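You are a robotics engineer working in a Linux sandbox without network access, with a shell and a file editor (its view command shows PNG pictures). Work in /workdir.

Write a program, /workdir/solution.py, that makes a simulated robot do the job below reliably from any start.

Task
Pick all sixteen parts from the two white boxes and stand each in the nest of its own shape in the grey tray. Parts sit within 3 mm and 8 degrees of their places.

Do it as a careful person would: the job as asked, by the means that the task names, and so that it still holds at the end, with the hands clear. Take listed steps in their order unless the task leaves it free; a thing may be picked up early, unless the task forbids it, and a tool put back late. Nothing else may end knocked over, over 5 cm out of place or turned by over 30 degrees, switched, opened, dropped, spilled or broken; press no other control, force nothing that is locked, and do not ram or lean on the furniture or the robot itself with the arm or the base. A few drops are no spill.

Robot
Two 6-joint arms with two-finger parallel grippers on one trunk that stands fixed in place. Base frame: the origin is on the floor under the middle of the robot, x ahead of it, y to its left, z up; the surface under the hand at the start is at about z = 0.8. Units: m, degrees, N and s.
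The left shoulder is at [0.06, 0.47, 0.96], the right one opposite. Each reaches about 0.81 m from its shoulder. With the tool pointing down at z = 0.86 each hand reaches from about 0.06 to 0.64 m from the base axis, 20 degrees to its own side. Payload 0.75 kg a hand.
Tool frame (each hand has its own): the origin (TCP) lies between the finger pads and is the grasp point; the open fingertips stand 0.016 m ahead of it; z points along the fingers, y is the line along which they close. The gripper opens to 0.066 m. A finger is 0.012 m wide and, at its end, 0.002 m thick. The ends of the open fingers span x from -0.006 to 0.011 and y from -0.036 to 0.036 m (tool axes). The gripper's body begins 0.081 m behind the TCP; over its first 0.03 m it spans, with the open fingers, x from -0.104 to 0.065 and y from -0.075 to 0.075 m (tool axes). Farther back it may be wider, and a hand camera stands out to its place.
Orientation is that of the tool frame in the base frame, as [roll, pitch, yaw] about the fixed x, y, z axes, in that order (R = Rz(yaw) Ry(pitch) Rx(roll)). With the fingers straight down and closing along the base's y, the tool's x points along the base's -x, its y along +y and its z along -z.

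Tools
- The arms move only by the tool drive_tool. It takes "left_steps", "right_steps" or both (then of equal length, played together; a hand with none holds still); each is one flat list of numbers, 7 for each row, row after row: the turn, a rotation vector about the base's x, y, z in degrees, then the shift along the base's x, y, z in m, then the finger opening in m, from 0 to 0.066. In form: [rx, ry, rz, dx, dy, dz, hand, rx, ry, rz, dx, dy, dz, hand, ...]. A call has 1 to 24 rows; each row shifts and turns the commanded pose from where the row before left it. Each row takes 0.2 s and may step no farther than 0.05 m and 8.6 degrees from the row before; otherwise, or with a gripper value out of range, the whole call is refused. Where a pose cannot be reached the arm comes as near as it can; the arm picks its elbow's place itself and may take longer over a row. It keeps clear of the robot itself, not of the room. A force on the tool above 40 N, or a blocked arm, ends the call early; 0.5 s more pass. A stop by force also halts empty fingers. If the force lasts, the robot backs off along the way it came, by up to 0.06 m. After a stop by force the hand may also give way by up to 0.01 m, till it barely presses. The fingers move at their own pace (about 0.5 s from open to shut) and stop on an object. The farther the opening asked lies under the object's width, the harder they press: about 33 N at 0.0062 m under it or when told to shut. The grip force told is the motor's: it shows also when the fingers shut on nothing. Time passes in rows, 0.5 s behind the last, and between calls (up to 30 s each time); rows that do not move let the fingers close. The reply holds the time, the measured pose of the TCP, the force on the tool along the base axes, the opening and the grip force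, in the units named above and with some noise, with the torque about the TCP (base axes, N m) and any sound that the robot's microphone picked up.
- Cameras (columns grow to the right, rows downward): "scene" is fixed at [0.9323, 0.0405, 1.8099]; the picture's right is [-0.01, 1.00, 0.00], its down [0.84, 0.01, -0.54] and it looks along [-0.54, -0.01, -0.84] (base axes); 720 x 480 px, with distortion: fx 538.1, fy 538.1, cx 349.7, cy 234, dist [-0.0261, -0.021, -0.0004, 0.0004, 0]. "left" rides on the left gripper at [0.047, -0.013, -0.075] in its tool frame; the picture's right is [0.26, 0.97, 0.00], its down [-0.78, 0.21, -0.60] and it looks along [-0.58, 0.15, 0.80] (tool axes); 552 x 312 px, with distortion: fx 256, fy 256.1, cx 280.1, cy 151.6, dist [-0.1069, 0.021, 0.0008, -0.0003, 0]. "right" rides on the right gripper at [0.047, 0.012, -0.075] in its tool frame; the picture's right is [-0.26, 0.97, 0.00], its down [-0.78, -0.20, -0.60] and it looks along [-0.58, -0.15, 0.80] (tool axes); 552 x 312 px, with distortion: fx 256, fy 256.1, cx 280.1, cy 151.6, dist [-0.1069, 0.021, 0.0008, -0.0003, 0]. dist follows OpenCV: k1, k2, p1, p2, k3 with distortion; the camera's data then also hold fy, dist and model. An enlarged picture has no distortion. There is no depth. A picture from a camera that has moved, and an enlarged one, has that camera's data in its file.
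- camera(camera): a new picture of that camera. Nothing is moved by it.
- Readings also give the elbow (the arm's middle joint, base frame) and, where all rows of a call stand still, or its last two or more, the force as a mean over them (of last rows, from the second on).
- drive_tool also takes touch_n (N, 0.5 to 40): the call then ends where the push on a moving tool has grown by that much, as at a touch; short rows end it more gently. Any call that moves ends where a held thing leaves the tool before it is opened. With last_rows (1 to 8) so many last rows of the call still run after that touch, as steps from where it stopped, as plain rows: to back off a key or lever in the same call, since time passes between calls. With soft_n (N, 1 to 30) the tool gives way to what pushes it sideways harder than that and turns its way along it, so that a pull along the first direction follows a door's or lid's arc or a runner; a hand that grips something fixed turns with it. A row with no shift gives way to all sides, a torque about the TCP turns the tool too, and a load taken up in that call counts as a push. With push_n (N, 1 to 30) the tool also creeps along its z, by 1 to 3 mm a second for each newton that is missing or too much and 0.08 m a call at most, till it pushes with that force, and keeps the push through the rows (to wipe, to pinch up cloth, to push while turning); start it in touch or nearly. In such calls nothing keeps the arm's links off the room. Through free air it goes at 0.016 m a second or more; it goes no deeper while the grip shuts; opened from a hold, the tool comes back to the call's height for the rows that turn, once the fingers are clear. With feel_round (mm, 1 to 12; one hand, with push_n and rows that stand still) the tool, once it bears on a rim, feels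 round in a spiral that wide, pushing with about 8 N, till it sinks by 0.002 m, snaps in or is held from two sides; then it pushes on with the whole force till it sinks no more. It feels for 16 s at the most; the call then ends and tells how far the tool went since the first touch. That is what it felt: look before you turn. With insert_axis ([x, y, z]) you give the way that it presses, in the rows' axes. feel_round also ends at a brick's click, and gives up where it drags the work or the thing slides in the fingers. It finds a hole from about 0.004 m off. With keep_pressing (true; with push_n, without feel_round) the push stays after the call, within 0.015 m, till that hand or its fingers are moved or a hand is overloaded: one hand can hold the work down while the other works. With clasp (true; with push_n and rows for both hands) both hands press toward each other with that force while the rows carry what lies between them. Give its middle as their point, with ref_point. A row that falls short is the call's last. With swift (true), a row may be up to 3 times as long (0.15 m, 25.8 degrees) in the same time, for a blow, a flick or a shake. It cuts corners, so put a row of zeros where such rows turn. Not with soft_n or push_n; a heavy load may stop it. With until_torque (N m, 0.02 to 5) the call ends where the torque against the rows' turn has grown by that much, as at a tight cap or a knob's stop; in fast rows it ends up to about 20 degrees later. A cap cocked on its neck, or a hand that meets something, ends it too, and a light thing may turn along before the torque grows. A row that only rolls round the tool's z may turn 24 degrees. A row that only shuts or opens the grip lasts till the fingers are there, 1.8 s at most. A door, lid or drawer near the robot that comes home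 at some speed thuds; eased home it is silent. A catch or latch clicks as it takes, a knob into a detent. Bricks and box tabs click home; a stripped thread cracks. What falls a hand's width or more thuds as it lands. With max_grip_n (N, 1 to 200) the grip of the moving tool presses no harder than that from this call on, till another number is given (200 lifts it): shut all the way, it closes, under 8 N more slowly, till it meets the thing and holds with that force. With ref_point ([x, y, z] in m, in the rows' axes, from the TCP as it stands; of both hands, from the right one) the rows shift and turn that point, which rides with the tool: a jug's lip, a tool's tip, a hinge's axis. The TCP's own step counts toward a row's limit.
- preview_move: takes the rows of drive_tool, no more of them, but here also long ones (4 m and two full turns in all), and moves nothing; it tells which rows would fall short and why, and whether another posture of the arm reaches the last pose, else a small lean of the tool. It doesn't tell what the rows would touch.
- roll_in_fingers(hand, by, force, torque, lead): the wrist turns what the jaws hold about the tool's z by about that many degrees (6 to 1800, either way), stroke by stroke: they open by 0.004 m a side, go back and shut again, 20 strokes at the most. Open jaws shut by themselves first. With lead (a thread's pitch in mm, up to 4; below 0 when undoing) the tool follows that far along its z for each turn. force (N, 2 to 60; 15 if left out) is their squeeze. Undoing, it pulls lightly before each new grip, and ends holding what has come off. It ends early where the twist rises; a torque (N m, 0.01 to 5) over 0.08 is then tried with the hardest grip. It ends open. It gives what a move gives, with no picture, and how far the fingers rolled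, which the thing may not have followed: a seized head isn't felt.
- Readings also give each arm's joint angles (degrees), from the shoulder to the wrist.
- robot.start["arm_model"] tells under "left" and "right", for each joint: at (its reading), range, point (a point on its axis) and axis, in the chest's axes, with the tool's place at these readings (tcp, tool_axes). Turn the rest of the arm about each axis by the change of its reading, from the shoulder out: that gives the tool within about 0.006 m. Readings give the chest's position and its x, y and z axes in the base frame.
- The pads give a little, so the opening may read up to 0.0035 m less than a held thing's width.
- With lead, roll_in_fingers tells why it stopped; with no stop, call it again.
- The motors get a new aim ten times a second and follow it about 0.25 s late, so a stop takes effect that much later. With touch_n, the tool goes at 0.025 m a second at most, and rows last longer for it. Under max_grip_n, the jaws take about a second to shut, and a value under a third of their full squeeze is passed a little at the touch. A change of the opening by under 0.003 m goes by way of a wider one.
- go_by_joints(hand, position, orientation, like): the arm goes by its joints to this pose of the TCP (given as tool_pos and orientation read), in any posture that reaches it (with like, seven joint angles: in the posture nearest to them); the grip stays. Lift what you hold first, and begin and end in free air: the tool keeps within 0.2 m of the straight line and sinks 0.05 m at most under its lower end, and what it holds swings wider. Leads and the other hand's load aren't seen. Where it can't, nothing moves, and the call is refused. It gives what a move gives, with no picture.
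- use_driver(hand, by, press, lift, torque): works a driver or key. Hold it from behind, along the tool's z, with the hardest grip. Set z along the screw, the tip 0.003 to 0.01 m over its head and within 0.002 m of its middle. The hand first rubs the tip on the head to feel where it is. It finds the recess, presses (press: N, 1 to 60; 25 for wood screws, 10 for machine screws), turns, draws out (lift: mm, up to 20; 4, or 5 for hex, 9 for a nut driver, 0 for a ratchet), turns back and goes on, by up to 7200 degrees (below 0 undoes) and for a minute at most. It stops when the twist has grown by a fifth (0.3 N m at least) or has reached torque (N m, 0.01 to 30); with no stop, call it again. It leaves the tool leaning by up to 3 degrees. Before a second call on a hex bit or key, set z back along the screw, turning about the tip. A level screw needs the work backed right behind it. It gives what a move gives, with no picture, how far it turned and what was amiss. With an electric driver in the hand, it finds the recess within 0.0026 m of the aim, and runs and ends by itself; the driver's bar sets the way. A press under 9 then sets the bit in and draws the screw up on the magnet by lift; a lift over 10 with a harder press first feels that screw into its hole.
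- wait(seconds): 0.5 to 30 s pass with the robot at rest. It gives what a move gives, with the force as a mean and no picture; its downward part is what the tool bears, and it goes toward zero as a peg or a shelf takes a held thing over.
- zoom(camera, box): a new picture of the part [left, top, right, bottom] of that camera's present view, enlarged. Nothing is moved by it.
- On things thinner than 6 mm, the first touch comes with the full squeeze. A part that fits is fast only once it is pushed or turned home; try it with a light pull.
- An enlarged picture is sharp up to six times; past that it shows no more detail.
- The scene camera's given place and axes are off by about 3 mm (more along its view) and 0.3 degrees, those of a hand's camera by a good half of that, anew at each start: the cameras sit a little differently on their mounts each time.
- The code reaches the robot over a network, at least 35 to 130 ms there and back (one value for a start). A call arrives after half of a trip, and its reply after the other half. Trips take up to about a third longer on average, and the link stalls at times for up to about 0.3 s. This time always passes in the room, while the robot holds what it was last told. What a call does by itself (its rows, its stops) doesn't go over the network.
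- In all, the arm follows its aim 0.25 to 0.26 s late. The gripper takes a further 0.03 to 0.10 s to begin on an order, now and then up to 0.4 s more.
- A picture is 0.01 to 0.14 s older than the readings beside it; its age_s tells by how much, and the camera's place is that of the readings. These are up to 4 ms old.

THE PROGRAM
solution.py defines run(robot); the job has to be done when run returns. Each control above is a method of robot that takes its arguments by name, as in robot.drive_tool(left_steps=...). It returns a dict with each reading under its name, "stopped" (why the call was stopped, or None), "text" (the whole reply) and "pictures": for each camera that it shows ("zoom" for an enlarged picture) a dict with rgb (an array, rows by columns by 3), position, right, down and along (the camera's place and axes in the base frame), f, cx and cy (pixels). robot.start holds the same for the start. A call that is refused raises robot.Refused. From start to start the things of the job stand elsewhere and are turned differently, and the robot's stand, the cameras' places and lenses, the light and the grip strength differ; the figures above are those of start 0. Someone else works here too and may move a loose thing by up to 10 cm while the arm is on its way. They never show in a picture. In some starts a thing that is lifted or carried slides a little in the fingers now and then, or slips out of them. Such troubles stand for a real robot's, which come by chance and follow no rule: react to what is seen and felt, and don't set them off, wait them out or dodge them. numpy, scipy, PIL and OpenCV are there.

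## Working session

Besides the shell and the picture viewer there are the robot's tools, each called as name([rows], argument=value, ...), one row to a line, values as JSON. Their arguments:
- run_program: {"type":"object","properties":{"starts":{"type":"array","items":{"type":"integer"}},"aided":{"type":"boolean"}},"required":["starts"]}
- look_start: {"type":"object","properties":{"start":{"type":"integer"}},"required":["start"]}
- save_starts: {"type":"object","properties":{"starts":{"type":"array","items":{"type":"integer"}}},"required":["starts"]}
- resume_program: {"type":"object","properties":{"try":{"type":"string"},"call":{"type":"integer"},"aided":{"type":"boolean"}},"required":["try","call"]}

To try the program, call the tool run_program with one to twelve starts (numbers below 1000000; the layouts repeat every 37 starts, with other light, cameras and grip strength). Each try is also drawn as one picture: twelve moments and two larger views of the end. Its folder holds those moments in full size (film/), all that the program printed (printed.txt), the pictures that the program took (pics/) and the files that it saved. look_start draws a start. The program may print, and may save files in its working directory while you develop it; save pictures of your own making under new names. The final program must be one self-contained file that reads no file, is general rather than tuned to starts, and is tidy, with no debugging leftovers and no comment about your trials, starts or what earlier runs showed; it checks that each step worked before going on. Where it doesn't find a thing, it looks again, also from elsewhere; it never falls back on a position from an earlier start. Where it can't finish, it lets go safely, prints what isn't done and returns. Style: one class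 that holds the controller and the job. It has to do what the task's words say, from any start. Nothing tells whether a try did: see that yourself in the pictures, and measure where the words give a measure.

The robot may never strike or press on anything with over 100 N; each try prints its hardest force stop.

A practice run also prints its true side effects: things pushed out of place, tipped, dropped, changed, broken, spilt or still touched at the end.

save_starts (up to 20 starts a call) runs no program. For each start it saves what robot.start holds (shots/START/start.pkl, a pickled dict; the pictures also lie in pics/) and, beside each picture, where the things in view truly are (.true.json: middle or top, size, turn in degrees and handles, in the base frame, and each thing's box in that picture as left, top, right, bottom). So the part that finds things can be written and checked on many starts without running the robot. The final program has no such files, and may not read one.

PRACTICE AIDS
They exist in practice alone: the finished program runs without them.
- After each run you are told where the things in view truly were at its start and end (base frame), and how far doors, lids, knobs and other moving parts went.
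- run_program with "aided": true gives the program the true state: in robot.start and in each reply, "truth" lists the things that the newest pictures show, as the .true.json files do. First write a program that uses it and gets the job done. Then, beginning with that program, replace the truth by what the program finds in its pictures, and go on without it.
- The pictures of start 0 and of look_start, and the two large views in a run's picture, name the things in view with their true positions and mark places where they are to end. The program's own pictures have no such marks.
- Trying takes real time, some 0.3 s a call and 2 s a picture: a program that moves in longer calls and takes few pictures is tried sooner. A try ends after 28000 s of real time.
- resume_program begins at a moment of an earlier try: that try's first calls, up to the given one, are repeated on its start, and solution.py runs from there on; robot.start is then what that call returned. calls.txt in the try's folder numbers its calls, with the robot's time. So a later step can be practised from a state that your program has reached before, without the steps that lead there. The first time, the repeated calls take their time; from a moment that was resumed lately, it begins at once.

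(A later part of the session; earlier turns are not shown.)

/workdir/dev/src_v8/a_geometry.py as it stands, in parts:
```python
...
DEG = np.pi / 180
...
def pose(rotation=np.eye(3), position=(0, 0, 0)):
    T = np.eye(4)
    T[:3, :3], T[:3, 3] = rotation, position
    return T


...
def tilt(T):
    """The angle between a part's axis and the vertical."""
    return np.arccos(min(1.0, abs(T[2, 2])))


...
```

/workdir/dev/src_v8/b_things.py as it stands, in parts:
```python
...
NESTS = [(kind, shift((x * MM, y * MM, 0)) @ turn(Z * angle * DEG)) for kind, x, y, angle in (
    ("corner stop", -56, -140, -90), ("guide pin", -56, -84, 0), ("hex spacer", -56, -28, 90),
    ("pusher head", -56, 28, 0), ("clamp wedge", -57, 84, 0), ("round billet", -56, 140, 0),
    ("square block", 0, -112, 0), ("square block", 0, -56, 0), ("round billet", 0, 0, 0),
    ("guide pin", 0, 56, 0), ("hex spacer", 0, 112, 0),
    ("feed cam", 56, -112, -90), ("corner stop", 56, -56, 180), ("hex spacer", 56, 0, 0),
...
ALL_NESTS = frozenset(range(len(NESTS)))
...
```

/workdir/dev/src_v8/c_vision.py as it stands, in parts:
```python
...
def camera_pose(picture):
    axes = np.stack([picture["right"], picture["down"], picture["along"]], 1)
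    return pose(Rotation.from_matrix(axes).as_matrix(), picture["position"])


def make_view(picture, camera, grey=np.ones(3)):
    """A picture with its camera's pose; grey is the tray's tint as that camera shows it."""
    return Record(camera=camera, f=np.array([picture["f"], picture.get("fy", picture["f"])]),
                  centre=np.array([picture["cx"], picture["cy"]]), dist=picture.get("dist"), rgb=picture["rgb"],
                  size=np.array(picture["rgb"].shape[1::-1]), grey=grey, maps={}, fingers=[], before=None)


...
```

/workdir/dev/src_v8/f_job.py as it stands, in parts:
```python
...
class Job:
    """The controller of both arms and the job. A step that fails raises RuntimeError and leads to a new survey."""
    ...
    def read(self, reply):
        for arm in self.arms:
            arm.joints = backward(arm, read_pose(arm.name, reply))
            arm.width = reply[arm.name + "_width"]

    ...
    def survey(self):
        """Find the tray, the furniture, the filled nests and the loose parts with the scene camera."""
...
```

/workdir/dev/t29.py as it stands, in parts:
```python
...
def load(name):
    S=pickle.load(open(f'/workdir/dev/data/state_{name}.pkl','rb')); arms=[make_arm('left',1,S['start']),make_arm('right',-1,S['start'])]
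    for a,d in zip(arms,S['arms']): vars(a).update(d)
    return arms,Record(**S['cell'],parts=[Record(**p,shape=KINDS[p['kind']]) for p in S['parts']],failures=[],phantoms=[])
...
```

```bash
cd /workdir && python3 - <<'E'
import cv2,numpy as np,glob,os
d='runs/035_start3016/pics/'
fs=[516,518,520,526,547,551,553,559,584,586,588,594]
L=[]
for n in fs:
    im=cv2.imread(d+f'{n}_right.png'); im=cv2.resize(im,(460,260)); cv2.putText(im,str(n),(5,20),0,.7,(255,0,255),2);L.append(im)
cv2.imwrite('view/c3016.png',np.vstack([np.hstack(L[i:i+4]) for i in range(0,12,4)]))
E
sed -n 345,470p src/f_job.py
```

```text
    def insert(self, arm, nest):
        """Line the held part up just over its nest, lower it in, let go and check that it stands there."""
        cell, load = self.cell, arm.load
        end = self.carry(arm, [seat(cell.tray, nest)])
        foot = -Z * np.sign(end.pose[2, 2]) * load.shape.height / 2
        tray, landings = cell.tray, 0
        for attempt in range(30):
            view, tool = self.hand_view(arm), true_pose(arm, arm.joints)
            self.see_load(arm, view)
            tray = self.see_tray(arm, view, tray, nest)
            feeler = MM * np.dot(FEELERS[landings % len(FEELERS)], [np.cross(tool[:3, 1], Z), tool[:3, 1]])
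            goal = shift(feeler) @ nearest_twin(load.shape, seat(tray, nest), tool @ load.held)
            miss = apply(tool @ load.held, foot) - apply(goal, foot)
            gap, aside = miss[2] - NEST_DEPTH, np.linalg.norm(miss[:2])
            askew = np.linalg.norm(difference(tool @ load.held, goal)[3:])
            hover = shift(Z * (NEST_DEPTH + 4 * MM)) @ goal @ inverse(load.held)
            if gap < -4.5 * MM and aside < 4 * MM and askew < 10 * DEG:
                break
            if strain(arm, hover, 8 * DEG) == np.inf:
                raise RuntimeError(f"the {load.kind} has turned too far in the fingers")
            if gap < 0 and (aside > 1.5 * MM or askew > 3 * DEG):
                self.steer(arm, shift(Z * (4 * MM - gap)) @ tool)
            elif gap > 8 * MM or aside > (0.9 + 0.03 * attempt) * MM or askew > 2.5 * DEG:
                self.steer(arm, hover)
            else:
                self.steer(arm, shift(-Z * (gap + 9 * MM) - miss * (0.5, 0.5, 0)) @ tool, 0.15, pressing=True)
                if apply(true_pose(arm, arm.joints) @ load.held, foot)[2] > tray[2, 3] - 4.5 * MM:
                    self.steer(arm, shift(Z * 4 * MM) @ true_pose(arm, arm.joints))
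                    landings += 1
        else:
            raise RuntimeError(f"the {load.kind} did not go into its nest")
        room = apply(tool, finger_points(end.opening))[:, 2].min() - tray[2, 3] - 2 * MM
        self.steer(arm, shift(-Z * min(room, miss[2] + 2.5 * MM)) @ tool, 0.15, pressing=True)
        self.release(arm, end.opening)
        cell.filled.add(nest)
        if not self.sees_seated(arm, tray, nest):
            raise RuntimeError(f"the {load.kind} is not seen standing in its nest")

    def set_down(self, arm, goals):
        """Put the held part down on the bench in one of some poses."""
        load = arm.load
        end = self.carry(arm, goals)
        with suppress(RuntimeError):
            self.see_load(arm, self.hand_view(arm))
        tool = end.pose @ inverse(load.held)
        self.steer(arm, shift(Z * 8 * MM) @ tool)
        for depth in np.array([3, 7, 11]) * MM:
            self.steer(arm, shift(-Z * depth) @ tool, 0.15, pressing=True)
            if true_pose(arm, arm.joints)[2, 3] > tool[2, 3] - depth + MM:
                break
        self.release(arm, end.opening)
        load.pose = end.pose
        self.cell.parts.append(load)
        self.see_part(arm, load, 8 * MM)

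    def transfer(self, move):
        """Carry out a move. Where it fails, the tool's pose is noted so that the next plan differs."""
        stage = move.start
        try:
            if not self.approach(move):
                return
            self.reach(move.arm, move.part, move.grip)
            if move.drag is not None:
                self.drag(move.arm, move.part, move.drag)
                return
            self.pick(move.arm, move.part, move.grip)
            stage = move.end
            if move.nest is None:
                self.set_down(move.arm, [move.end.pose])
            else:
                self.insert(move.arm, move.nest)
        except RuntimeError:
            self.cell.failures.append(stage.pose @ move.grip.pose)
            raise

    def free_hands(self):
        """Draw the hands up and put down whatever they still hold."""
        self.read(self.robot.wait(seconds=0.5))
        for arm in self.arms:
            tool = true_pose(arm, arm.joints)
            if arm.opening == 0 and (arm.width < 8 * MM or not arm.load):
                arm.load = None
                self.set_fingers(arm, arm.width + 12 * MM)
            if tool[2, 3] < BENCH_Z + 0.075:
                way = min(BENCH_Z + 0.1 - tool[2, 3], RISE)
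                self.steer(arm, shift(Z * way) @ tool if arm.load else backed(tool, way))
            if arm.load:
                with suppress(RuntimeError):
                    self.follow_tray()
                bodies = obstacles(self.cell)
                spots = free_spots(self.cell, bodies, [tool[:3, 3]], 8)
                self.set_down(arm, ways_to_rest(self.cell, arm, spots, bodies))

    # ------------------------------------------------------------ the whole job

    def seat_parts(self, parts):
        """Move the parts until none of them is left or can be moved. Tells whether there was any move."""
        cell, arms = self.cell, self.arms
        for count in range(3 * len(parts) + 3):
            left = [part for part in parts if id(part) in map(id, cell.parts)]
            move = left and (plan_next(cell, arms, left, nests_in_the_way(cell, arms)) or plan_next(cell, arms, left, set()))
            if not move:
                break
            self.transfer(move)
        return count > 0

    def work(self, thorough):
        """One round: survey the bench and seat the parts that were found. Tells whether the survey found all seated."""
        cell = self.cell
        self.free_hands()
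        self.survey()
        if len(cell.filled) == len(NESTS):
            return True
        for arm in self.arms:
            if not arm.calibrated:
                self.calibrate(arm)
        # A part that lies on the tray hides nests, so it gets a round of its own. Doubtful sightings come last.
        sure = [part for part in cell.parts if part.score > SURE]
        strays = [part for part in sure if floor_height(cell, part.pose[:3, 3]) == TRAY_Z]
        if not self.seat_parts(strays) and not self.seat_parts(sure):
            if missing_kinds(cell, sure if thorough else cell.parts):
                self.sweep()
            self.seat_parts(cell.parts)
            cell.phantoms += cell.parts
        return False
```

View /workdir/view/c3016.png

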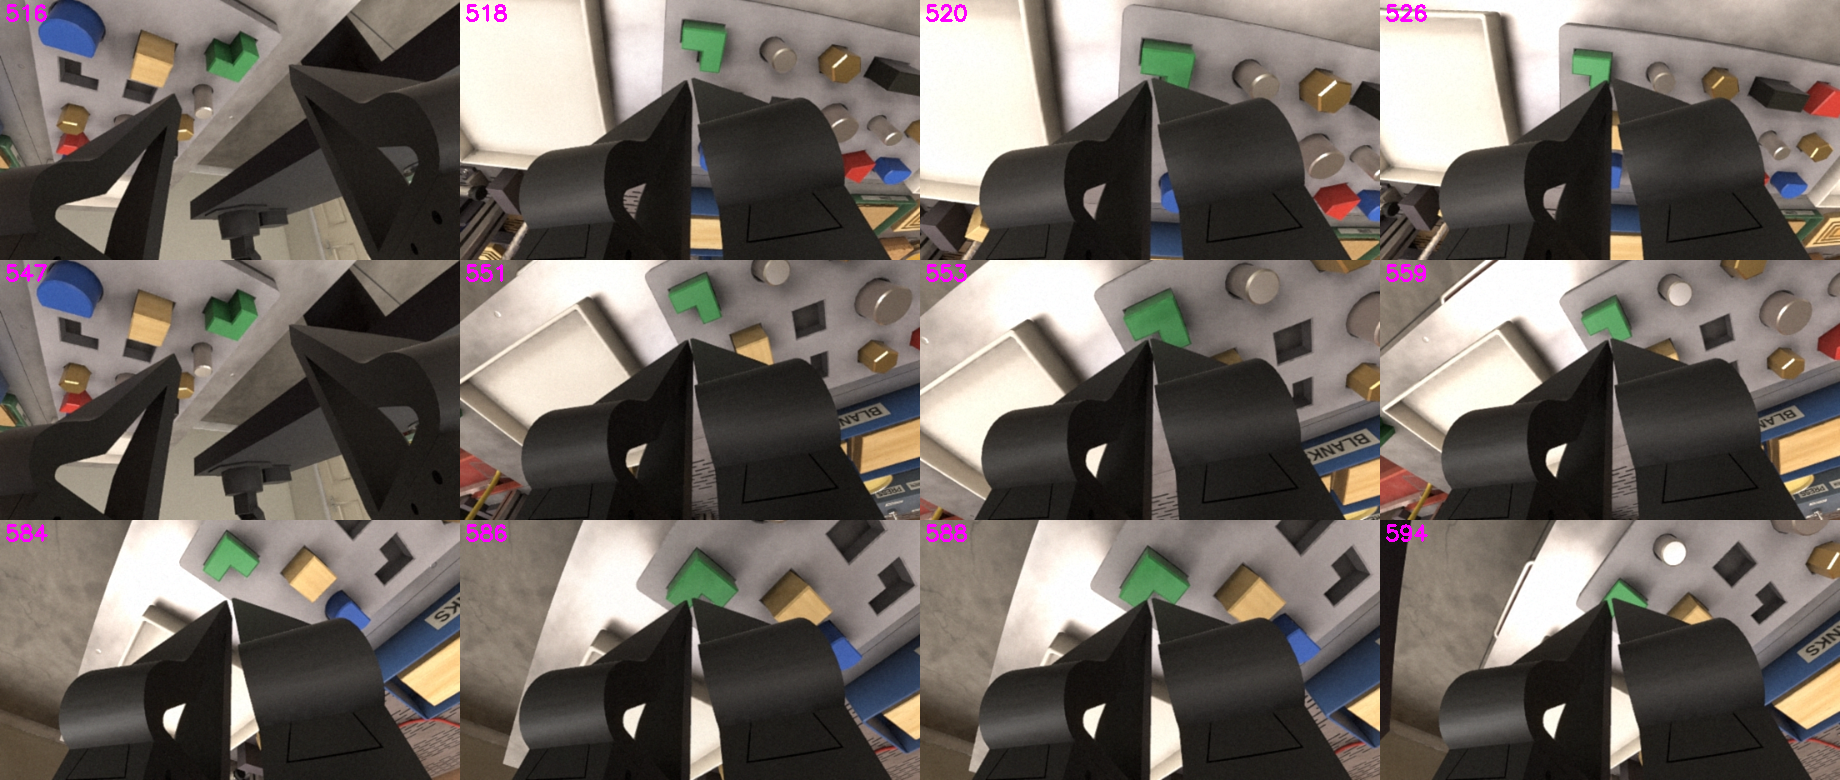

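```bash
cd /workdir && sed -n 118,203p src/f_job.py; grep -n "^def is_seated" -A32 src/c_vision.py; grep -n "^def " src/c_vision.py
```

```text
            raise RuntimeError("the tray was not found")
        level = motion(np.r_[0, 0, 0, aligning(tray[:3, 2], Z)], self.scene_camera[:3, 3])
        correction = shift(Z * (TRAY_Z - (level @ tray)[2, 3])) @ level
        self.scene_camera = self.scene.camera = view.camera = correction @ self.scene_camera
        self.cell.tray = correction @ tray
        self.scene.grey = view.grey = tray_tint(view, self.cell.tray, [])
        return view

    def follow_tray(self):
        """See whether the tray is still in its place, and if not, where it is now."""
        self.scene_view()
        cell, edges = self.cell, tray_edges(self.cell.filled)
        for moved in (False, True):
            guess = spot_outline(self.scene, edges[::3], cell.tray, 0.12, np.arange(-45, 46, 2) * DEG) if moved else cell.tray
            view = self.tray_view(guess)
            tray = fit(view, lambda _: edges, guess, LEVEL, (8, 6, 4, 3, 2))
            if edge_support(view, *image_edges(view, tray, edges)[1:])[0] > 0.42:
                if abs(apply(tray, edges[:, 0]) - apply(cell.tray, edges[:, 0])).max() > 1.5 * MM:
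                    cell.tray, self.first_views = tray, {}
                return view
        raise RuntimeError("the tray was not found")

    def locate_box(self, guess):
        """Find a box in the scene picture, then more exactly in an enlarged one."""
        rough = spot_outline(self.scene, BOX_EDGES, guess, 0.11, np.arange(-8, 9, 2) * DEG)
        view = self.zoom(rough[:3, 3] + Z * BOX_HEIGHT, (0.14, 0.14)) or self.scene
        return spot_outline(view, BOX_EDGES, rough, 0.03, np.arange(-4, 5) * DEG)

    def locate_furniture(self):
        cell = self.cell
        if cell.bench is None:
            cell.bench = spot_outline(self.scene, BENCH_EDGES, shift(np.r_[cell.tray[:2, 3] - (0.16, 0.59), BENCH_Z]), 0.15)
        cell.boxes = [self.locate_box(cell.bench @ shift((0.15, y, 0))) for y in (0.28, 0.905)]

    def check_nests(self, view):
        """Find out which nests are filled. A hand looks at those that a scene view shows neither filled nor empty."""
        cell = self.cell
        cell.filled = {nest for nest in ALL_NESTS if is_seated(view, cell.tray, nest)}
        for nest in sorted(ALL_NESTS - cell.filled):
            place = seat(cell.tray, nest)[:3, 3]
            arm = min(self.arms, key=lambda arm: np.linalg.norm(place - arm.shoulder))
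            if arm.calibrated and emptiness(view, cell.tray, nest) < 0.25:
                self.park(but=arm)
                arm.opening = FULLY_OPEN
                self.travel(arm, lookout(arm, np.r_[place[:2] - 0.05 * unit((place - arm.shoulder)[:2]), 0.91], 12, 0, 0))
                if self.sees_seated(arm, cell.tray, nest):
                    cell.filled.add(nest)
        self.park()

    def add_view(self, view, seeds):
        view.seeds = seeds[in_picture(view, project(view, seeds)) & on_bench(self.cell, seeds)]
        if len(view.seeds):
            self.views.append(view)

    def survey(self):
        """Find the tray, the furniture, the filled nests and the loose parts with the scene camera."""
        cell = self.cell
        self.park()
        view = self.find_tray() if cell.tray is None else self.follow_tray()
        self.locate_furniture()
        self.check_nests(view)
        cell.parts, self.views = [], []
        if missing_kinds(cell, []):
            for centre in apply(cell.bench, grid((0.115, 0.355), np.arange(0.085, BENCH_SIZE[1], 0.21), [TRAY_SIZE[2]])):
                view = self.zoom(centre, (0.16, 0.135))
                if view:
                    view.before = self.first_views.setdefault(tuple(centre), view)
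                    self.add_view(view, centre + SEED_STEP * grid(np.arange(-3.5, 4), range(-3, 4), [0]))
            cell.parts = find_parts(cell, self.views)

    def sweep(self):
        """Look over the whole bench with the hands, for parts that the scene camera does not show."""
        cell = self.cell
        seeds = apply(cell.bench, grid(*[np.arange(10 * MM, size, SEED_STEP) for size in BENCH_SIZE], [TRAY_SIZE[2]]))
        for arm in self.arms:
            self.park(but=arm)
            arm.opening = FULLY_OPEN
            for side, depth in grid((0.08, 0.24, 0.4, 0.54), (-0.04, 0.08, 0.2)):
                point = apply(cell.bench, np.array([depth, BENCH_SIZE[1] / 2 + side * arm.side, 0.105]))
                self.travel(arm, lookout(arm, point, 60 * max(depth, 0), 0, 0))
                view = self.hand_view(arm)
                self.add_view(view, seeds[np.linalg.norm(seeds - view.camera[:3, 3], axis=1) < 0.25 + 0.3 * depth])
        cell.parts = find_parts(cell, self.views)

    def calibrate(self, arm):
        """Learn where the hand really is from a few looks at the tray, which has to stay in its place meanwhile."""
439:def is_seated(view, tray, nest):
440-    """Whether the picture shows a nest's part standing in it."""
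441-    shape, place = KINDS[NESTS[nest][0]], seat(tray, nest)
442-    match = match_part(view, shape, [place], 2 * MM, LEVEL, view.fingers + placed(tray, [TRAY_BODY]), prior=place)
443-    off, askew = np.linalg.norm(difference(nearest_twin(shape, match.pose, place), place).reshape(2, 3), axis=1)
444-    return match.score > 0.38 + 0.3 * emptiness(view, tray, nest) and off < 3.5 * MM and askew < 8 * DEG
445-
446-
14:def camera_pose(picture):
19:def make_view(picture, camera, grey=np.ones(3)):
26:def project(view, points):
37:def in_picture(view, pixels, border=3):
41:def pixel_size(view, point):
45:def sample(image, pixels):
50:def ramp(value, zero, one):
54:def softened(view):
61:def edge_maps(view):
81:def colour_map(view, colour):
102:def image_edges(view, T, edges):
110:def nearest_edges(view, pixels, normals, reach, signed):
127:def fit(view, edges_at, T, spread, reaches, prior=None, pivot=None, signed=False):
154:def gather(view, image, pixels, moves, layers=0):
163:def edge_support(view, pixels, normals, moves=STILL, tolerance=2.5, weights=None):
170:def visible_edges(view, shape, T, screens=()):
182:def part_scores(view, shape, T, moves, tolerance, screens=()):
207:def match_part(view, shape, guesses, window, spread, screens=(), keep=3, prior=None, pivot=None):
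232:def top_view(view, image, low, high, z, step):
238:def spot_tray(view):
256:def spot_outline(view, edges, guess, reach, angles=(0,)):
272:def nest_edges(view, tray, screens):
279:def tray_support(view, tray, screens):
285:def search_tray(view, guess, screens, window, least):
305:def tray_tint(view, tray, screens):
312:def sighted_at(view, shape, T, z):
318:def grounded(cell, view, shape, T):
334:def settle_part(view, shape, T, screens):
345:def is_possible(cell, view, shape, T, bodies):
356:def nests_showing(view, tray, bodies, margin):
362:def credit(cell, view, shape, match, T, screens):
375:def novelty(view, shape, match, screens):
381:def spot_parts(cell, view, kind, rotations, bodies):
402:def overlap(part, other):
406:def likeliest(cell, sightings, least):
421:def find_parts(cell, views):
434:def emptiness(view, tray, nest):
439:def is_seated(view, tray, nest):
```

```bash
cd /workdir && sed -n 14,25p src/c_vision.py; sed -n 182,231p src/c_vision.py; sed -n 345,438p src/c_vision.py; python3 - <<'E'
import cv2,numpy as np,glob,os
d='runs/035_start3016/pics/'
fs=sorted(glob.glob(d+'*.png'),key=lambda f:int(os.path.basename(f).split('_')[0]))
z=[fs[k+1] for k,f in enumerate(fs) if 'scene' in f]
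print([os.path.basename(f) for f in z])
z=z[4:]
z=z[:4]+z[-5:]
L=[]
for f in z:
    im=cv2.imread(f); im=cv2.resize(im,(600,400)); cv2.putText(im,os.path.basename(f),(5,20),0,.7,(255,0,255),2);L.append(im)
cv2.imwrite('view/c3016b.png',np.vstack([np.hstack(L[i:i+3]) for i in range(0,9,3)]))
E
```

```text
def camera_pose(picture):
    axes = np.stack([picture["right"], picture["down"], picture["along"]], 1)
    return pose(Rotation.from_matrix(axes).as_matrix(), picture["position"])


def make_view(picture, camera, grey=np.ones(3)):
    """A picture with its camera's pose; grey is the tray's tint as that camera shows it."""
    return Record(camera=camera, f=np.array([picture["f"], picture.get("fy", picture["f"])]),
                  centre=np.array([picture["cx"], picture["cy"]]), dist=picture.get("dist"), rgb=picture["rgb"],
                  size=np.array(picture["rgb"].shape[1::-1]), grey=grey, maps={}, fingers=[], before=None)


def part_scores(view, shape, T, moves, tolerance, screens=()):
    """How well a part at a pose suits the picture (0 to 1), and how much of it it explains, for each move in pixels."""
    edges, silhouette = visible_edges(view, shape, T)
    points, pixels, normals = image_edges(view, T, edges)
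    shown = in_picture(view, pixels) & ~hidden(points, view.camera[:3, 3], screens)
    scores = np.zeros(len(moves))
    if (silhouette & shown).sum() < 10:
        return scores, scores
    stride = 1 if len(moves) == 1 else 2
    outline, middle = pixels[silhouette & shown][::2 * stride], project(view, T[:3, 3])
    colours = colour_map(view, shape.colour)
    inside = gather(view, colours, middle + 0.8 * (outline - middle), moves).mean(1)
    live, used = inside > 0.25, np.flatnonzero(shown)[::stride]
    if not live.any():
        return scores, scores
    spots = pixels[used] @ [1, 1j] * pixel_size(view, T[:3, 3])
    weights = (0.5 + 0.5 * silhouette[used]) / np.maximum(1 - abs(spots - spots[:, None]) / (3 * MM * stride), 0).sum(1)
    scores[live] = edge_support(view, pixels[used], normals[used], moves[live], tolerance, weights)
    if shape.colour not in ("steel", "brass"):
        outside = gather(view, colours, middle + 1.25 * (outline - middle), moves[live]).mean(1)
        scores[live] = 0.75 * scores[live] + 0.25 * ramp(inside[live] - outside, 0, 0.7)
    scores *= ramp(inside, 0.1, 0.55) * ramp(shown.mean(), -0.3, 0.55)
    return scores, np.maximum(scores - 0.35, 0) * weights.sum()


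def match_part(view, shape, guesses, window, spread, screens=(), keep=3, prior=None, pivot=None):
    """Search round each guessed pose and refine the best few: gives the fit that explains most."""
    trials = []
    for T in guesses:
        size = pixel_size(view, T[:3, 3])
        step = max(2, round(1.2 * MM / size))
        line = np.arange(-round(window / size / step), round(window / size / step) + 1) * step
        moves = grid(line, line)
        _, evidence = part_scores(view, shape, T, moves, 1.6 * step, screens)
        trials.append((evidence.max(), T, moves[evidence.argmax()], step))
    best = Record(score=0, evidence=0, pose=guesses[0])
    for evidence, guess, move, step in sorted(trials, key=lambda trial: -trial[0])[:keep]:
        if evidence == 0:
            break
        across = view.camera[:3, :2].T * MM
        rates = project(view, guess[:3, 3] + across) - project(view, guess[:3, 3])
        T = shift(move @ np.linalg.inv(rates) @ across) @ guess
        T = fit(view, lambda P: visible_edges(view, shape, P, screens)[0], T, spread,
                (2 * step, 1.5 * step, 1.5 * step, 2.5, 2, 2), prior, pivot)
        (score,), (evidence,) = part_scores(view, shape, T, STILL, max(2.2, 0.7 * step), screens)
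        if evidence > best.evidence:
            best = Record(score=score, evidence=evidence, pose=T)
    return best


def is_possible(cell, view, shape, T, bodies):
    """Whether a part at this pose is on the bench, clear of other things and of the sight of other parts."""
    floor = floor_height(cell, T[:3, 3]) + MM
    core = np.maximum(apply(T, shape.skin * 0.6), (-np.inf, -np.inf, floor))
    if not on_bench(cell, T[:3, 3]) or distances(core, bodies, MM).min() <= 0:
        return False
    tops = np.reshape([P[:3, 3] + Z * other.height * 0.45 for other, P in known_parts(cell)], (-1, 3))
    return (distances(apply(inverse(cell.bench), np.r_[T[:2, 3], floor][None]), BENCH_BODIES, MM)[0] > -4 * MM
            and not hidden(tops, view.camera[:3, 3], placed(T, shape.bodies), -2 * MM).any())


def nests_showing(view, tray, bodies, margin):
    """The share of the nests' edges behind some bodies that the picture shows all the same."""
    behind = NEST_EDGES[hidden(apply(tray, NEST_EDGES[:, 0]), view.camera[:3, 3], bodies, margin)]
    return edge_support(view, *image_edges(view, tray, behind)[1:])[0] if len(behind) > 3 else 0


def credit(cell, view, shape, match, T, screens):
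    """How far a match at a pose can be believed.

    A leaning part needs something to lean on, and a part on the tray hides the nests behind it.
    """
    score = match.score + BIAS.get(shape.colour, (0, -0.04))[int(tilt(T) > DEG)]
    if DEG < tilt(T) < 75 * DEG and distances(apply(T, shape.skin), screens, 9 * MM).min() > 6 * MM:
        score -= 0.1
    if shape.colour in ("steel", "black"):
        score -= 0.35 * nests_showing(view, cell.tray, placed(T, shape.bodies), 2 * MM)
    return score


def novelty(view, shape, match, screens):
    """Further credit for what an earlier picture did not show, since it cannot be furniture."""
    earlier = part_scores(view.before, shape, match.pose, STILL, 2.2, screens)[0][0] if view.before else 1
    return 0.3 * max(match.score - earlier - 0.15, 0)


def spot_parts(cell, view, kind, rotations, bodies):
    """Sightings of one kind of part near the view's seed points; the bodies may hide some of it."""
    shape = KINDS[kind]
    blur = 7 * MM / pixel_size(view, view.seeds.mean(0))
    tinted = sample(cv2.GaussianBlur(colour_map(view, shape.colour), (0, 0), blur), project(view, view.seeds)[None])[0] > 0.1
    found = []
    for seed in view.seeds[tinted & (distances(view.seeds, bodies, MM) > -5 * MM)]:
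        screens = [body for body in bodies + view.fingers if hidden(seed[None], view.camera[:3, 3], [body], 45 * MM)[0]]
        guesses = [sighted_at(view, shape, shift(seed) @ R, floor_height(cell, seed)) for R in rotations]
        match = match_part(view, shape, guesses, 0.6 * SEED_STEP, LEVEL if tilt(rotations[0]) < DEG else LOOSE, screens)
        if match.score < 0.4:
            continue
        for settled in settle_part(view, shape, grounded(cell, view, shape, match.pose), screens):
            T = grounded(cell, view, shape, settled.pose)
            if settled.score > 0.45 and is_possible(cell, view, shape, T, bodies):
                new = novelty(view, shape, settled, screens)
                found.append(Record(kind=kind, shape=shape, pose=T, ray=unit(T[:3, 3] - view.camera[:3, 3]), novelty=new,
                                    score=credit(cell, view, shape, settled, T, screens) + new, evidence=settled.evidence))
    return found


def overlap(part, other):
    return np.linalg.norm((part.pose - other.pose)[:3, 3]) < 18 * MM


def likeliest(cell, sightings, least):
    """The best sightings that do not overlap, as many of each kind as there are empty nests."""
    def belief(part):
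        refuted = sum(other.kind == part.kind and overlap(part, other) for other in cell.phantoms)
        return part.score - refuted * (0.08 if tilt(part.pose) < DEG else 0.14)

    parts, sightings = [], [part for part in sightings if belief(part) > least]
    for part in sorted(sightings, key=belief, reverse=True):
        outdone = any(other.kind == part.kind and other.evidence > part.evidence and other.score > part.score - 0.1
                      for other in sightings if overlap(part, other))
        if not outdone and part.kind in missing_kinds(cell, parts) and not any(overlap(part, other) for other in parts):
            parts.append(part)
    return parts


def find_parts(cell, views):
    """The loose parts that the views show. Parts that are not found standing are sought in other attitudes."""
    sightings = []
    for manner, step in (("standing", 15), ("lying", 15), ("leaning", 20), ("anyhow", 25)):
        cell.parts = [part for part in likeliest(cell, sightings, SURE) if part.score - 1.5 * part.novelty > SURE]
        wanted, bodies = {kind: attitudes(KINDS[kind], manner, step * DEG) for kind in missing_kinds(cell, cell.parts)}, obstacles(cell)
        for view in views:
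            sightings += [part for kind, rotations in wanted.items() for part in spot_parts(cell, view, kind, rotations, bodies)]
            for searched in (view, view.before or view):
                searched.maps.clear()  # they take much memory
    return likeliest(cell, sightings, 0.58)


def emptiness(view, tray, nest):
    """How much, from 0 to 1, the picture shows of what a part in this nest would hide."""
    return nests_showing(view, tray, placed(seat(tray, nest), KINDS[NESTS[nest][0]].bodies), -1.5 * MM)


['000_left.png', '006_zoom.png', '039_zoom.png', '058_zoom.png', '114_zoom.png', '459_zoom.png', '498_zoom.png', '530_zoom.png', '563_zoom.png', '598_zoom.png', '624_zoom.png', '651_zoom.png', '680_zoom.png', '715_zoom.png', '741_zoom.png', '774_zoom.png', '811_zoom.png', '917_zoom.png']
```

View /workdir/view/c3016b.png

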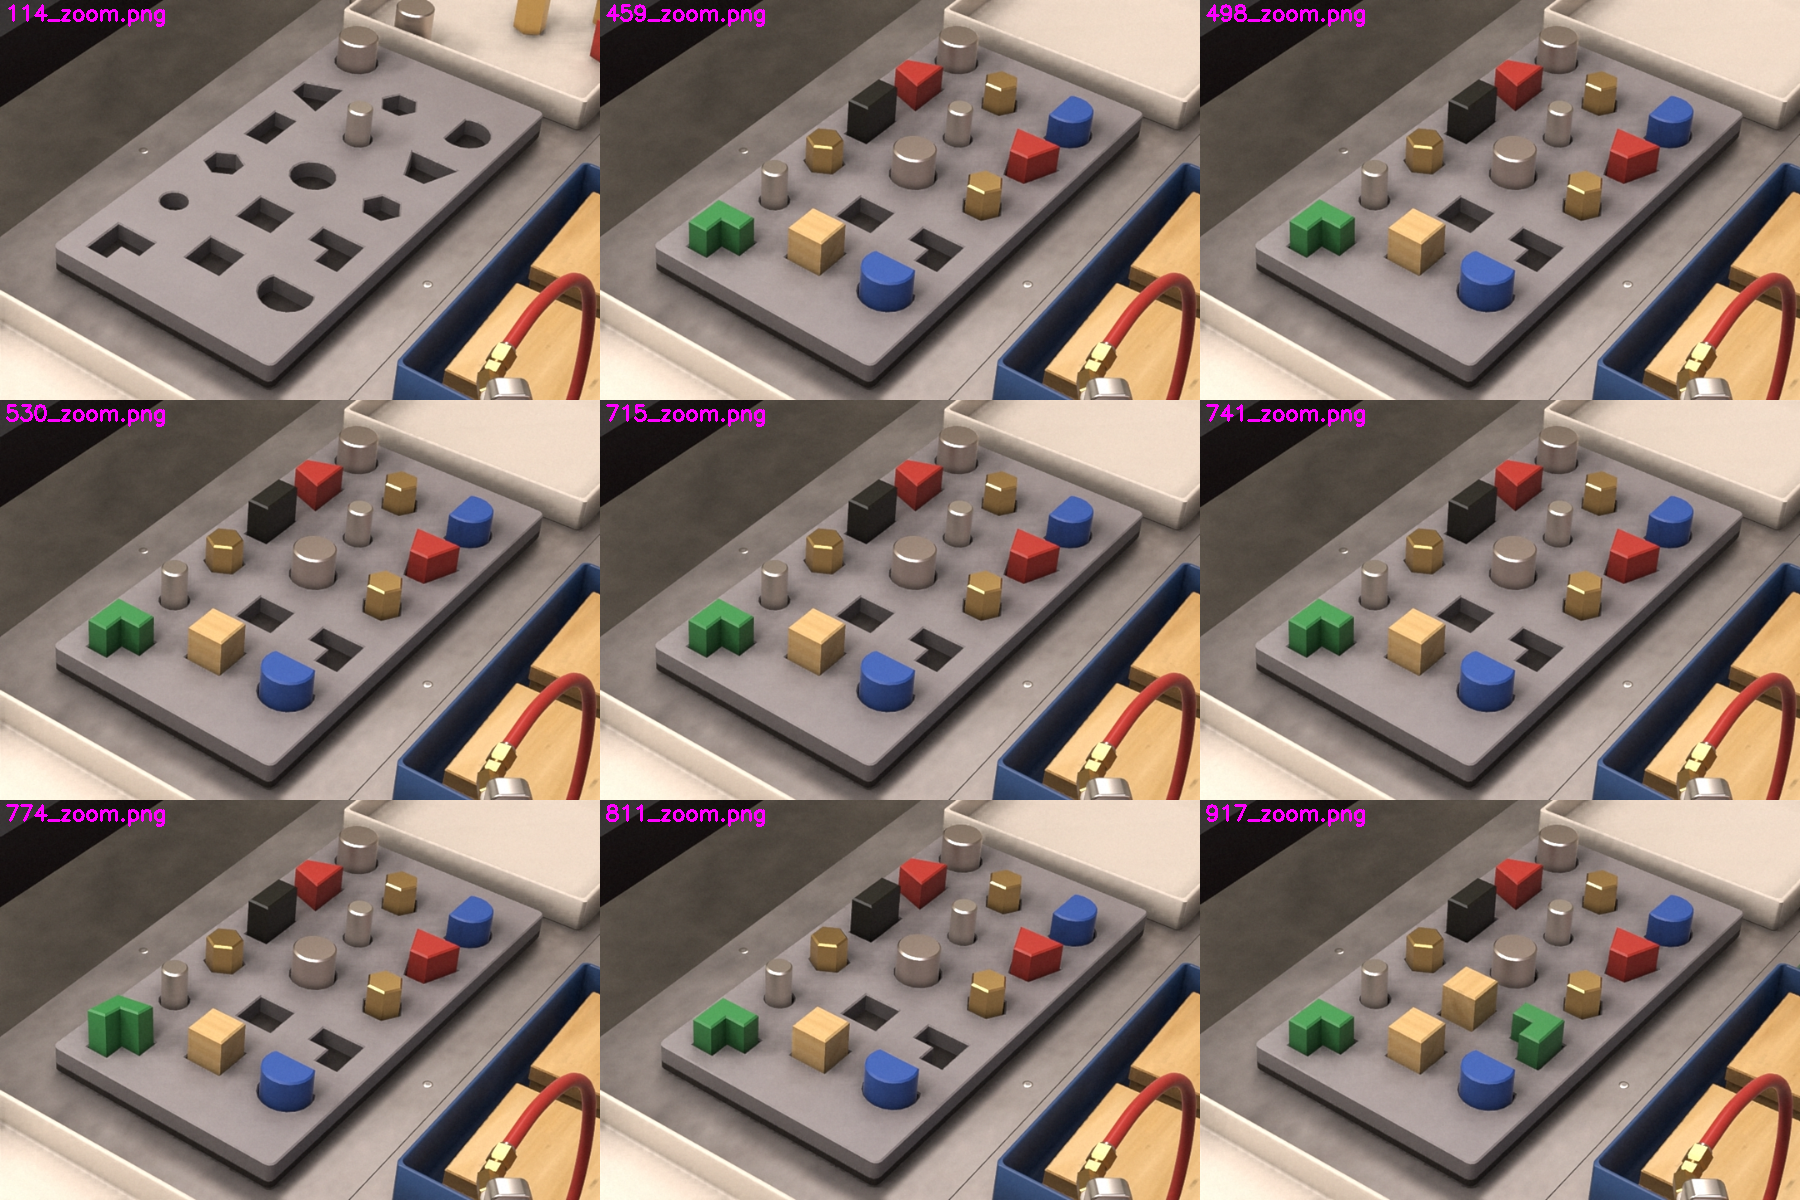

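```bash
cd /workdir && sed -n 92,117p src/f_job.py; cat > dev/t70.py <<'E'
import sys,json,glob,os,cv2,numpy as np,runpy
S=runpy.run_path('solution.py'); globals().update(S)
d='runs/035_start3016/pics/'
def pic(n):
    f=glob.glob(d+f'{n:03d}_*.png')[0]; j=json.load(open(f[:-4]+'.json')); j['rgb']=cv2.imread(f)[:,:,::-1].copy()
    return {k:(np.array(v) if isinstance(v,list) else v) for k,v in j.items()}
p=pic(5); sc=make_view(p,camera_pose(p))
print(open(d+'006_zoom.json').read()[:600])
E
OMP_NUM_THREADS=1 python3 dev/t70.py; grep -n "LEVEL\b" src/a_geometry.py src/b_things.py src/c_vision.py | head -5; python3 - <<'E'
import cv2,numpy as np
d='/workdir/runs/035_start3016/pics/'
L=[]
for n in (114,459,498,530,741,774,811,917):
    im=cv2.imread(d+f'{n}_zoom.png'); h,w=im.shape[:2]
    c=im[int(h*.42):int(h*.72),int(w*.08):int(w*.30)]; c=cv2.resize(c,(400,360),interpolation=cv2.INTER_CUBIC); cv2.putText(c,str(n),(5,20),0,.7,(255,0,255),2);L.append(c)
cv2.imwrite('/workdir/view/c3016c.png',np.vstack([np.hstack(L[:4]),np.hstack(L[4:])]))
E
```

```text
    def zoom(self, centre, half):
        """An enlarged scene view of a patch of the bench, or None if it lies outside the picture."""
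        corners = centre + grid((-half[0], half[0]), (-half[1], half[1]), (-22 * MM, 26 * MM))
        pixels = np.clip(project(self.scene, corners), 0, self.scene.size)
        if np.ptp(pixels, axis=0).min() < 20:
            return None
        reply = self.robot.zoom(camera="scene", box=np.r_[pixels.min(0), pixels.max(0)].tolist())
        return make_view(reply["pictures"]["zoom"], self.scene_camera, self.scene.grey)

    def tray_view(self, tray):
        return self.zoom(tray[:3, 3], abs(tray[:2, :2]) @ TRAY_SIZE[:2] / 2) or self.scene

    def hand_view(self, arm):
        """A new view of the hand's camera, with the fingers that block some of it."""
        tool = true_pose(arm, arm.joints)
        view = make_view(self.robot.camera(camera=arm.name)["pictures"][arm.name], tool @ lens(arm), arm.grey)
        view.fingers = placed(tool, fingers(arm.width))
        return view

    def find_tray(self):
        """Find the empty tray, and correct the scene camera's pose so that the tray lies flat on the bench."""
        self.scene_view()
        guess = spot_tray(self.scene)
        view = self.tray_view(guess)
        tray = search_tray(view, guess, [], 24, 0.4)
        if tray is None:
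{"position": [0.8845, -0.6675, 1.4724], "right": [0.785, 0.6195, 0.0], "down": [0.3675, -0.4658, -0.805], "along": [-0.4987, 0.6319, -0.5933], "f": 1807.6, "cx": 173.3, "cy": 176.7, "age_s": 0.053}
src/c_vision.py:9:LEVEL = np.array([0.02, 0.02, 1e-5, 1e-5, 1e-5, 0.3])
src/c_vision.py:269:    return fit(view, lambda _: edges, best[1], LEVEL, (3, 2, 2))
src/c_vision.py:341:    level = match_part(view, shape, [T if tilt(T) < DEG else upright], 0, LEVEL, screens)
src/c_vision.py:390:        match = match_part(view, shape, guesses, 0.6 * SEED_STEP, LEVEL if tilt(rotations[0]) < DEG else LOOSE, screens)
src/c_vision.py:442:    match = match_part(view, shape, [place], 2 * MM, LEVEL, view.fingers + placed(tray, [TRAY_BODY]), prior=place)
```

View /workdir/view/c3016c.png

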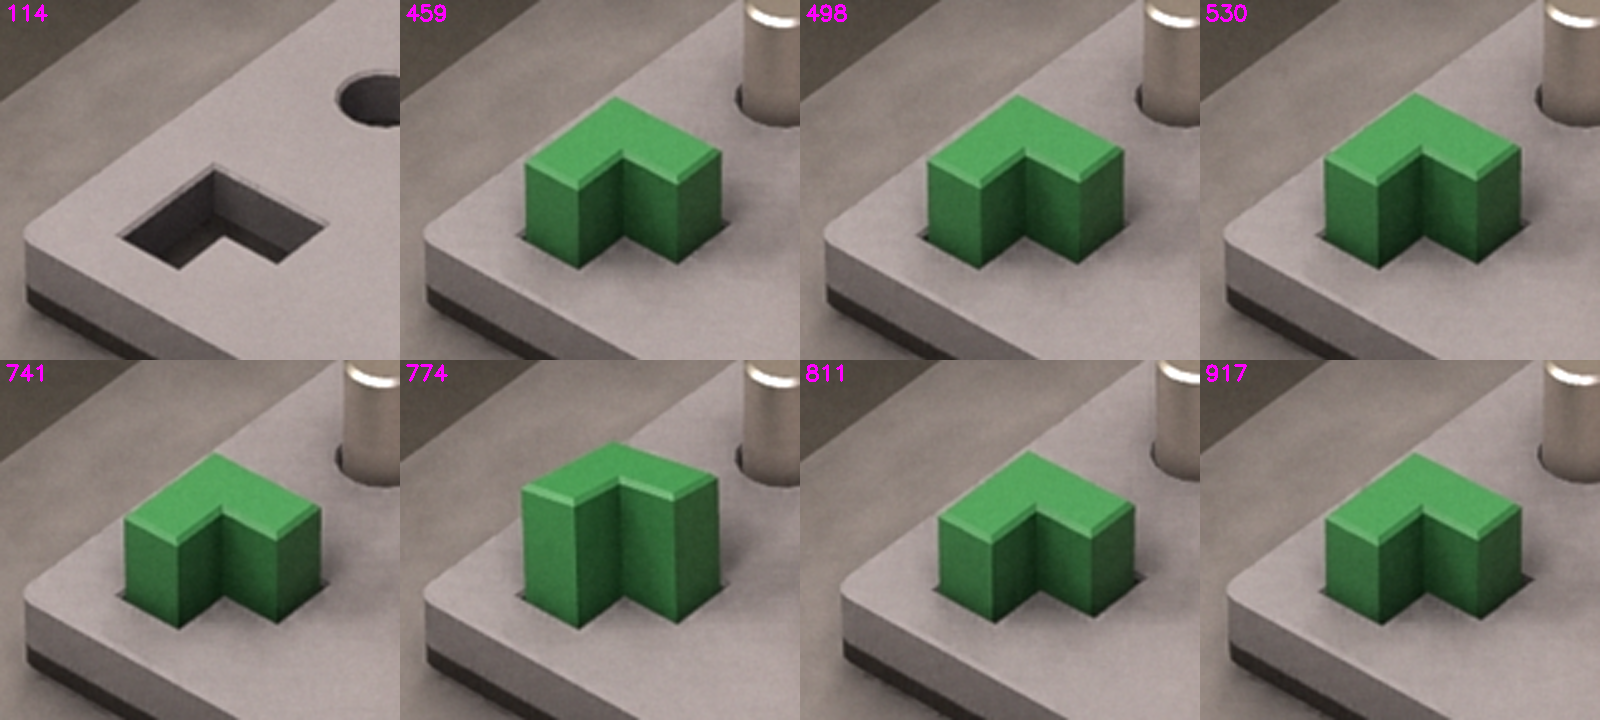

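```bash
cd /workdir && sed -n 1,40p src/f_job.py; sed -n 84,92p src/f_job.py; ls runs/035_start3016/pics | grep png | sort -n | awk -F_ '$1>=455 && $1<498' | tr '\n' ' '
```

```text
# ---------------------------------------------------------------- the job

# Views of the tray for calibrating an arm: height of the tool, then its lean, sway and roll in degrees.
CALIBRATION_VIEWS = ((0.97, 10, 0, 0), (0.93, 0, -12, 70), (0.91, 28, 0, 140), (0.90, -8, 0, 0), (0.92, 15, 12, -80))

# Expected shift and turn of the tray as a hand sees it and of a part that stands on the bench;
# then, in the tool's frame, of a part that has shifted in the fingers and of one that has not.
TRAY_SPREAD = np.r_[np.array([2, 2, 0.3]) * MM, np.array([0.1, 0.1, 0.15]) * DEG]
PART_SPREAD = np.r_[np.array([20, 20, 0.5]) * MM, np.array([0.15, 0.15, 20]) * DEG]
LOAD_SPREAD = np.r_[np.array([2, 2, 0.7]) * MM, np.array([0.5, 1, 5]) * DEG]
STEADY_SPREAD = np.r_[np.array([0.3, 0.3, 0.1]) * MM, np.array([0.15, 0.3, 0.2]) * DEG]

# Where to aim (mm) after each landing on a nest's rim: away from the hand's camera, and across its view.
FEELERS = ((0, 0), (-1.1, 0), (1.1, 0), (0, 1.1), (0, -1.1), (-2.2, 0), (2.2, 0))

PATIENCE = 12  # rounds in a row that may seat no part


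class Job:
    """The controller of both arms and the job. A step that fails raises RuntimeError and leads to a new survey."""

    def __init__(self, robot):
        self.robot = robot
        self.arms = [make_arm("left", 1, robot.start), make_arm("right", -1, robot.start)]
        self.scene_camera = camera_pose(robot.start["pictures"]["scene"])
        self.scene, self.views, self.first_views = None, [], {}
        self.cell = Record(tray=None, bench=None, boxes=[], parts=[], filled=set(), failures=[], phantoms=[])
        self.read(robot.start)
        tray = spot_tray(make_view(robot.start["pictures"]["scene"], self.scene_camera))
        for arm in self.arms:
            arm.aim, arm.parking = command_for(arm, arm.joints), best_parking(arm, self.scene_camera[:3, 3], tray)

    # ------------------------------------------------------------ moving

    def read(self, reply):
        for arm in self.arms:
            arm.joints = backward(arm, read_pose(arm.name, reply))
            arm.width = reply[arm.name + "_width"]

    def drive(self, arm, path, pace, learning):
                self.travel(arm, true_pose(arm, arm.parking))

    # ------------------------------------------------------------ looking

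    def scene_view(self):
        grey = self.scene.grey if self.scene else np.ones(3)
        self.scene = make_view(self.robot.camera(camera="scene")["pictures"]["scene"], self.scene_camera, grey)

    def zoom(self, centre, half):
455_left.png 458_scene.png 459_zoom.png 460_zoom.png 461_zoom.png 462_zoom.png 463_zoom.png 464_zoom.png 465_zoom.png 466_zoom.png 467_zoom.png 468_zoom.png 469_zoom.png 470_zoom.png 471_zoom.png 472_zoom.png 473_zoom.png 477_right.png 479_right.png 481_right.png 483_right.png 485_right.png 487_right.png 493_right.png 497_scene.png 
```

```bash
cd /workdir && ls runs/035_start3016/pics | grep png | sort -n | head -24 | tr '\n' ' '; cat > dev/t70.py <<'E'
"""replay of surveys on recorded pictures: t70.py RUN first_scene later_scene..."""
import sys,json,glob,os,cv2,numpy as np,runpy,time
src=''.join(open(f).read() for f in sorted(glob.glob('src/[a-z]_*.py'))); exec(src)
d=f'runs/{sys.argv[1]}/pics/'
def pic(n):
    f=glob.glob(d+f'{n:03d}_*.png')[0]; j=json.load(open(f[:-4]+'.json')); j['rgb']=cv2.imread(f)[:,:,::-1].copy()
    return {k:(np.array(v) if isinstance(v,list) else v) for k,v in j.items()}
class Fake:
    n=0
    def nxt(s,kind):
        while not os.path.exists(d+f'{s.n:03d}_{kind}.png'): s.n+=1
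        s.n+=1; return {'pictures':{kind:pic(s.n-1)}}
    def camera(s,camera): return s.nxt('scene')
    def zoom(s,camera,box): return s.nxt('zoom')
job=Job.__new__(Job); job.robot=Fake(); job.scene_camera=camera_pose(pic(int(sys.argv[2])))
job.scene, job.views, job.first_views = None, [], {}
job.cell=cell=Record(tray=None, bench=None, boxes=[], parts=[], filled=set(), failures=[], phantoms=[])
job.park=lambda **k:None; job.arms=[Record(calibrated=False,shoulder=np.zeros(3))]
lk=likeliest
def likeliest(cell,s,least):
    global last; last=s
    return lk(cell,s,least)
for n in sys.argv[2:]:
    job.robot.n=int(n); t=time.time(); job.survey()
    print(n,'empty',[(k,NESTS[k][0]) for k in ALL_NESTS-cell.filled] if cell.filled else 'all',round(time.time()-t))
    if cell.filled:
        for p in sorted(last,key=lambda p:-p.score)[:9]: print('   ',any(p is q for q in cell.parts),p.kind,p.pose[:3,3].round(3),round(tilt(p.pose)/DEG),round(p.score,2),round(p.novelty,2),round(p.evidence,1))
E
OMP_NUM_THREADS=1 python3 dev/t70.py 035_start3016 5 458 497
```

```text
000_left.png 000_right.png 000_scene.png 005_scene.png 006_zoom.png 007_zoom.png 008_zoom.png 009_zoom.png 010_zoom.png 011_zoom.png 012_zoom.png 013_zoom.png 014_zoom.png 016_zoom.png 017_zoom.png 018_zoom.png 019_zoom.png 020_zoom.png 021_zoom.png 024_left.png 026_left.png 029_left.png 033_left.png 036_left.png 5 empty all 49
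458 empty [(12, 'corner stop'), (7, 'square block')] 29
    True corner stop [ 0.407 -0.078  0.84 ] 1 0.79 0.15 17.9
    False corner stop [ 0.406 -0.078  0.84 ] 0 0.78 0.15 17.0
    False corner stop [ 0.406 -0.078  0.84 ] 0 0.78 0.15 17.0
    False corner stop [ 0.406 -0.078  0.84 ] 0 0.78 0.14 17.0
    False corner stop [ 0.406 -0.078  0.84 ] 0 0.78 0.14 16.9
    False corner stop [ 0.406 -0.078  0.84 ] 0 0.77 0.14 16.5
    True square block [0.692 0.392 0.825] 33 0.68 0.0 14.2
    False square block [0.689 0.391 0.826] 32 0.57 0.0 11.8
    False square block [0.694 0.379 0.825] 46 0.56 0.0 9.8
497 empty [(12, 'corner stop'), (7, 'square block')] 30
    True corner stop [ 0.407 -0.077  0.84 ] 1 0.79 0.15 17.5
    False corner stop [ 0.407 -0.077  0.84 ] 0 0.79 0.15 17.4
    False corner stop [ 0.407 -0.077  0.84 ] 0 0.79 0.15 17.4
    False corner stop [ 0.406 -0.077  0.84 ] 0 0.78 0.15 17.2
    False corner stop [ 0.406 -0.077  0.84 ] 0 0.77 0.14 16.7
    True square block [0.689 0.39  0.826] 32 0.6 0.0 12.6
    False square block [0.693 0.506 0.827] 42 0.57 0.0 9.6
    False square block [0.694 0.379 0.825] 46 0.56 0.0 9.8
    False square block [0.693 0.505 0.827] 43 0.56 0.0 9.1
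```

```bash
cd /workdir && grep -n "^def make_shape\|^def prism\|^KINDS\|^SURE\|^def known_parts\|^def on_bench\|^def hidden" src/*.py; sed -n '/^def make_shape/,/^NEST_DEPTH\|^TRAY/p' src/b_things.py | head -70; sed -n '/^def on_bench/,/^$/p;/^def known_parts/,/^$/p' src/b_things.py;  sed -n '/^def hidden/,/^$/p;/^def prism/,/^$/p;/^def solid/,/^$/p;/^def convex/,/^$/p' src/a_geometry.py; cat >> dev/t70.py <<'E'
    else:
        for p in cell.parts: print('   ',p.kind,p.pose[:3,3].round(3),round(tilt(p.pose)/DEG),round(p.score,2))
    print('bench',cell.bench[:3,3].round(3))
E
OMP_NUM_THREADS=1 python3 dev/t70.py 035_start3016 5
```

```text
src/a_geometry.py:150:def hidden(points, eye, bodies, margin=0.0):
src/b_things.py:12:def prism_edges(outline, height):
src/b_things.py:34:def prism(outline, height, turns, colour, pinches, mirror=X, pieces=(slice(None),)):
src/b_things.py:46:KINDS = {
src/b_things.py:120:def known_parts(cell, but=None):
src/b_things.py:143:def on_bench(cell, points):
src/c_vision.py:5:SURE = 0.72
def known_parts(cell, but=None):
    """The shapes and poses of the loose and the seated parts."""
    return ([(part.shape, part.pose) for part in cell.parts if part is not but]
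            + [(KINDS[NESTS[nest][0]], seat(cell.tray, nest)) for nest in cell.filled])

def on_bench(cell, points):
    local = apply(inverse(cell.bench), points)[..., :2]
    return ((local > -3 * MM) & (local < BENCH_SIZE + 3 * MM)).all(-1)

def solid(corners, planes=None):
    """A convex body as points on it, its bounding planes and its extent."""
    planes = np.unique(ConvexHull(corners).equations.round(6), axis=0) if planes is None else planes
    return Record(corners=corners, planes=planes, low=corners.min(0), high=corners.max(0))

def hidden(points, eye, bodies, margin=0.0):
    """Which points have one of the bodies, swollen by the margin, between them and the eye."""
    result = np.zeros(len(points), bool)
    for body in bodies:
        start = (body.planes[:, :3] @ eye + body.planes[:, 3] - margin)[:, None]
        slope = body.planes[:, :3] @ (points - eye).T + 1e-12
        cut = -start / slope
        result |= np.where(slope < 0, cut, 0).max(0) < np.where(slope > 0, cut, 1).min(0, initial=1)
    return result

5 empty all 43
    round billet [0.422 0.525 0.819] 0 0.99
    clamp wedge [0.55  0.37  0.822] 0 0.95
    round billet [0.411 0.287 0.823] 0 0.94
    corner stop [0.507 0.561 0.818] 0 0.94
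    square block [ 0.531 -0.303  0.824] 0 0.93
    guide pin [0.324 0.419 0.821] 0 0.92
    feed cam [ 0.544 -0.228  0.822] 0 0.92
    clamp wedge [ 0.435 -0.43   0.818] 0 0.9
    pusher head [ 0.438 -0.31   0.826] 0 0.89
    feed cam [ 0.4   -0.249  0.822] 0 0.87
    guide pin [0.34  0.325 0.821] 0 0.84
    hex spacer [0.475 0.371 0.822] 0 0.83
    hex spacer [ 0.336 -0.166  0.818] 0 0.82
    hex spacer [0.52  0.419 0.822] 0 0.73
    square block [0.693 0.506 0.827] 42 0.59
bench [ 0.311 -0.534  0.8  ]
```

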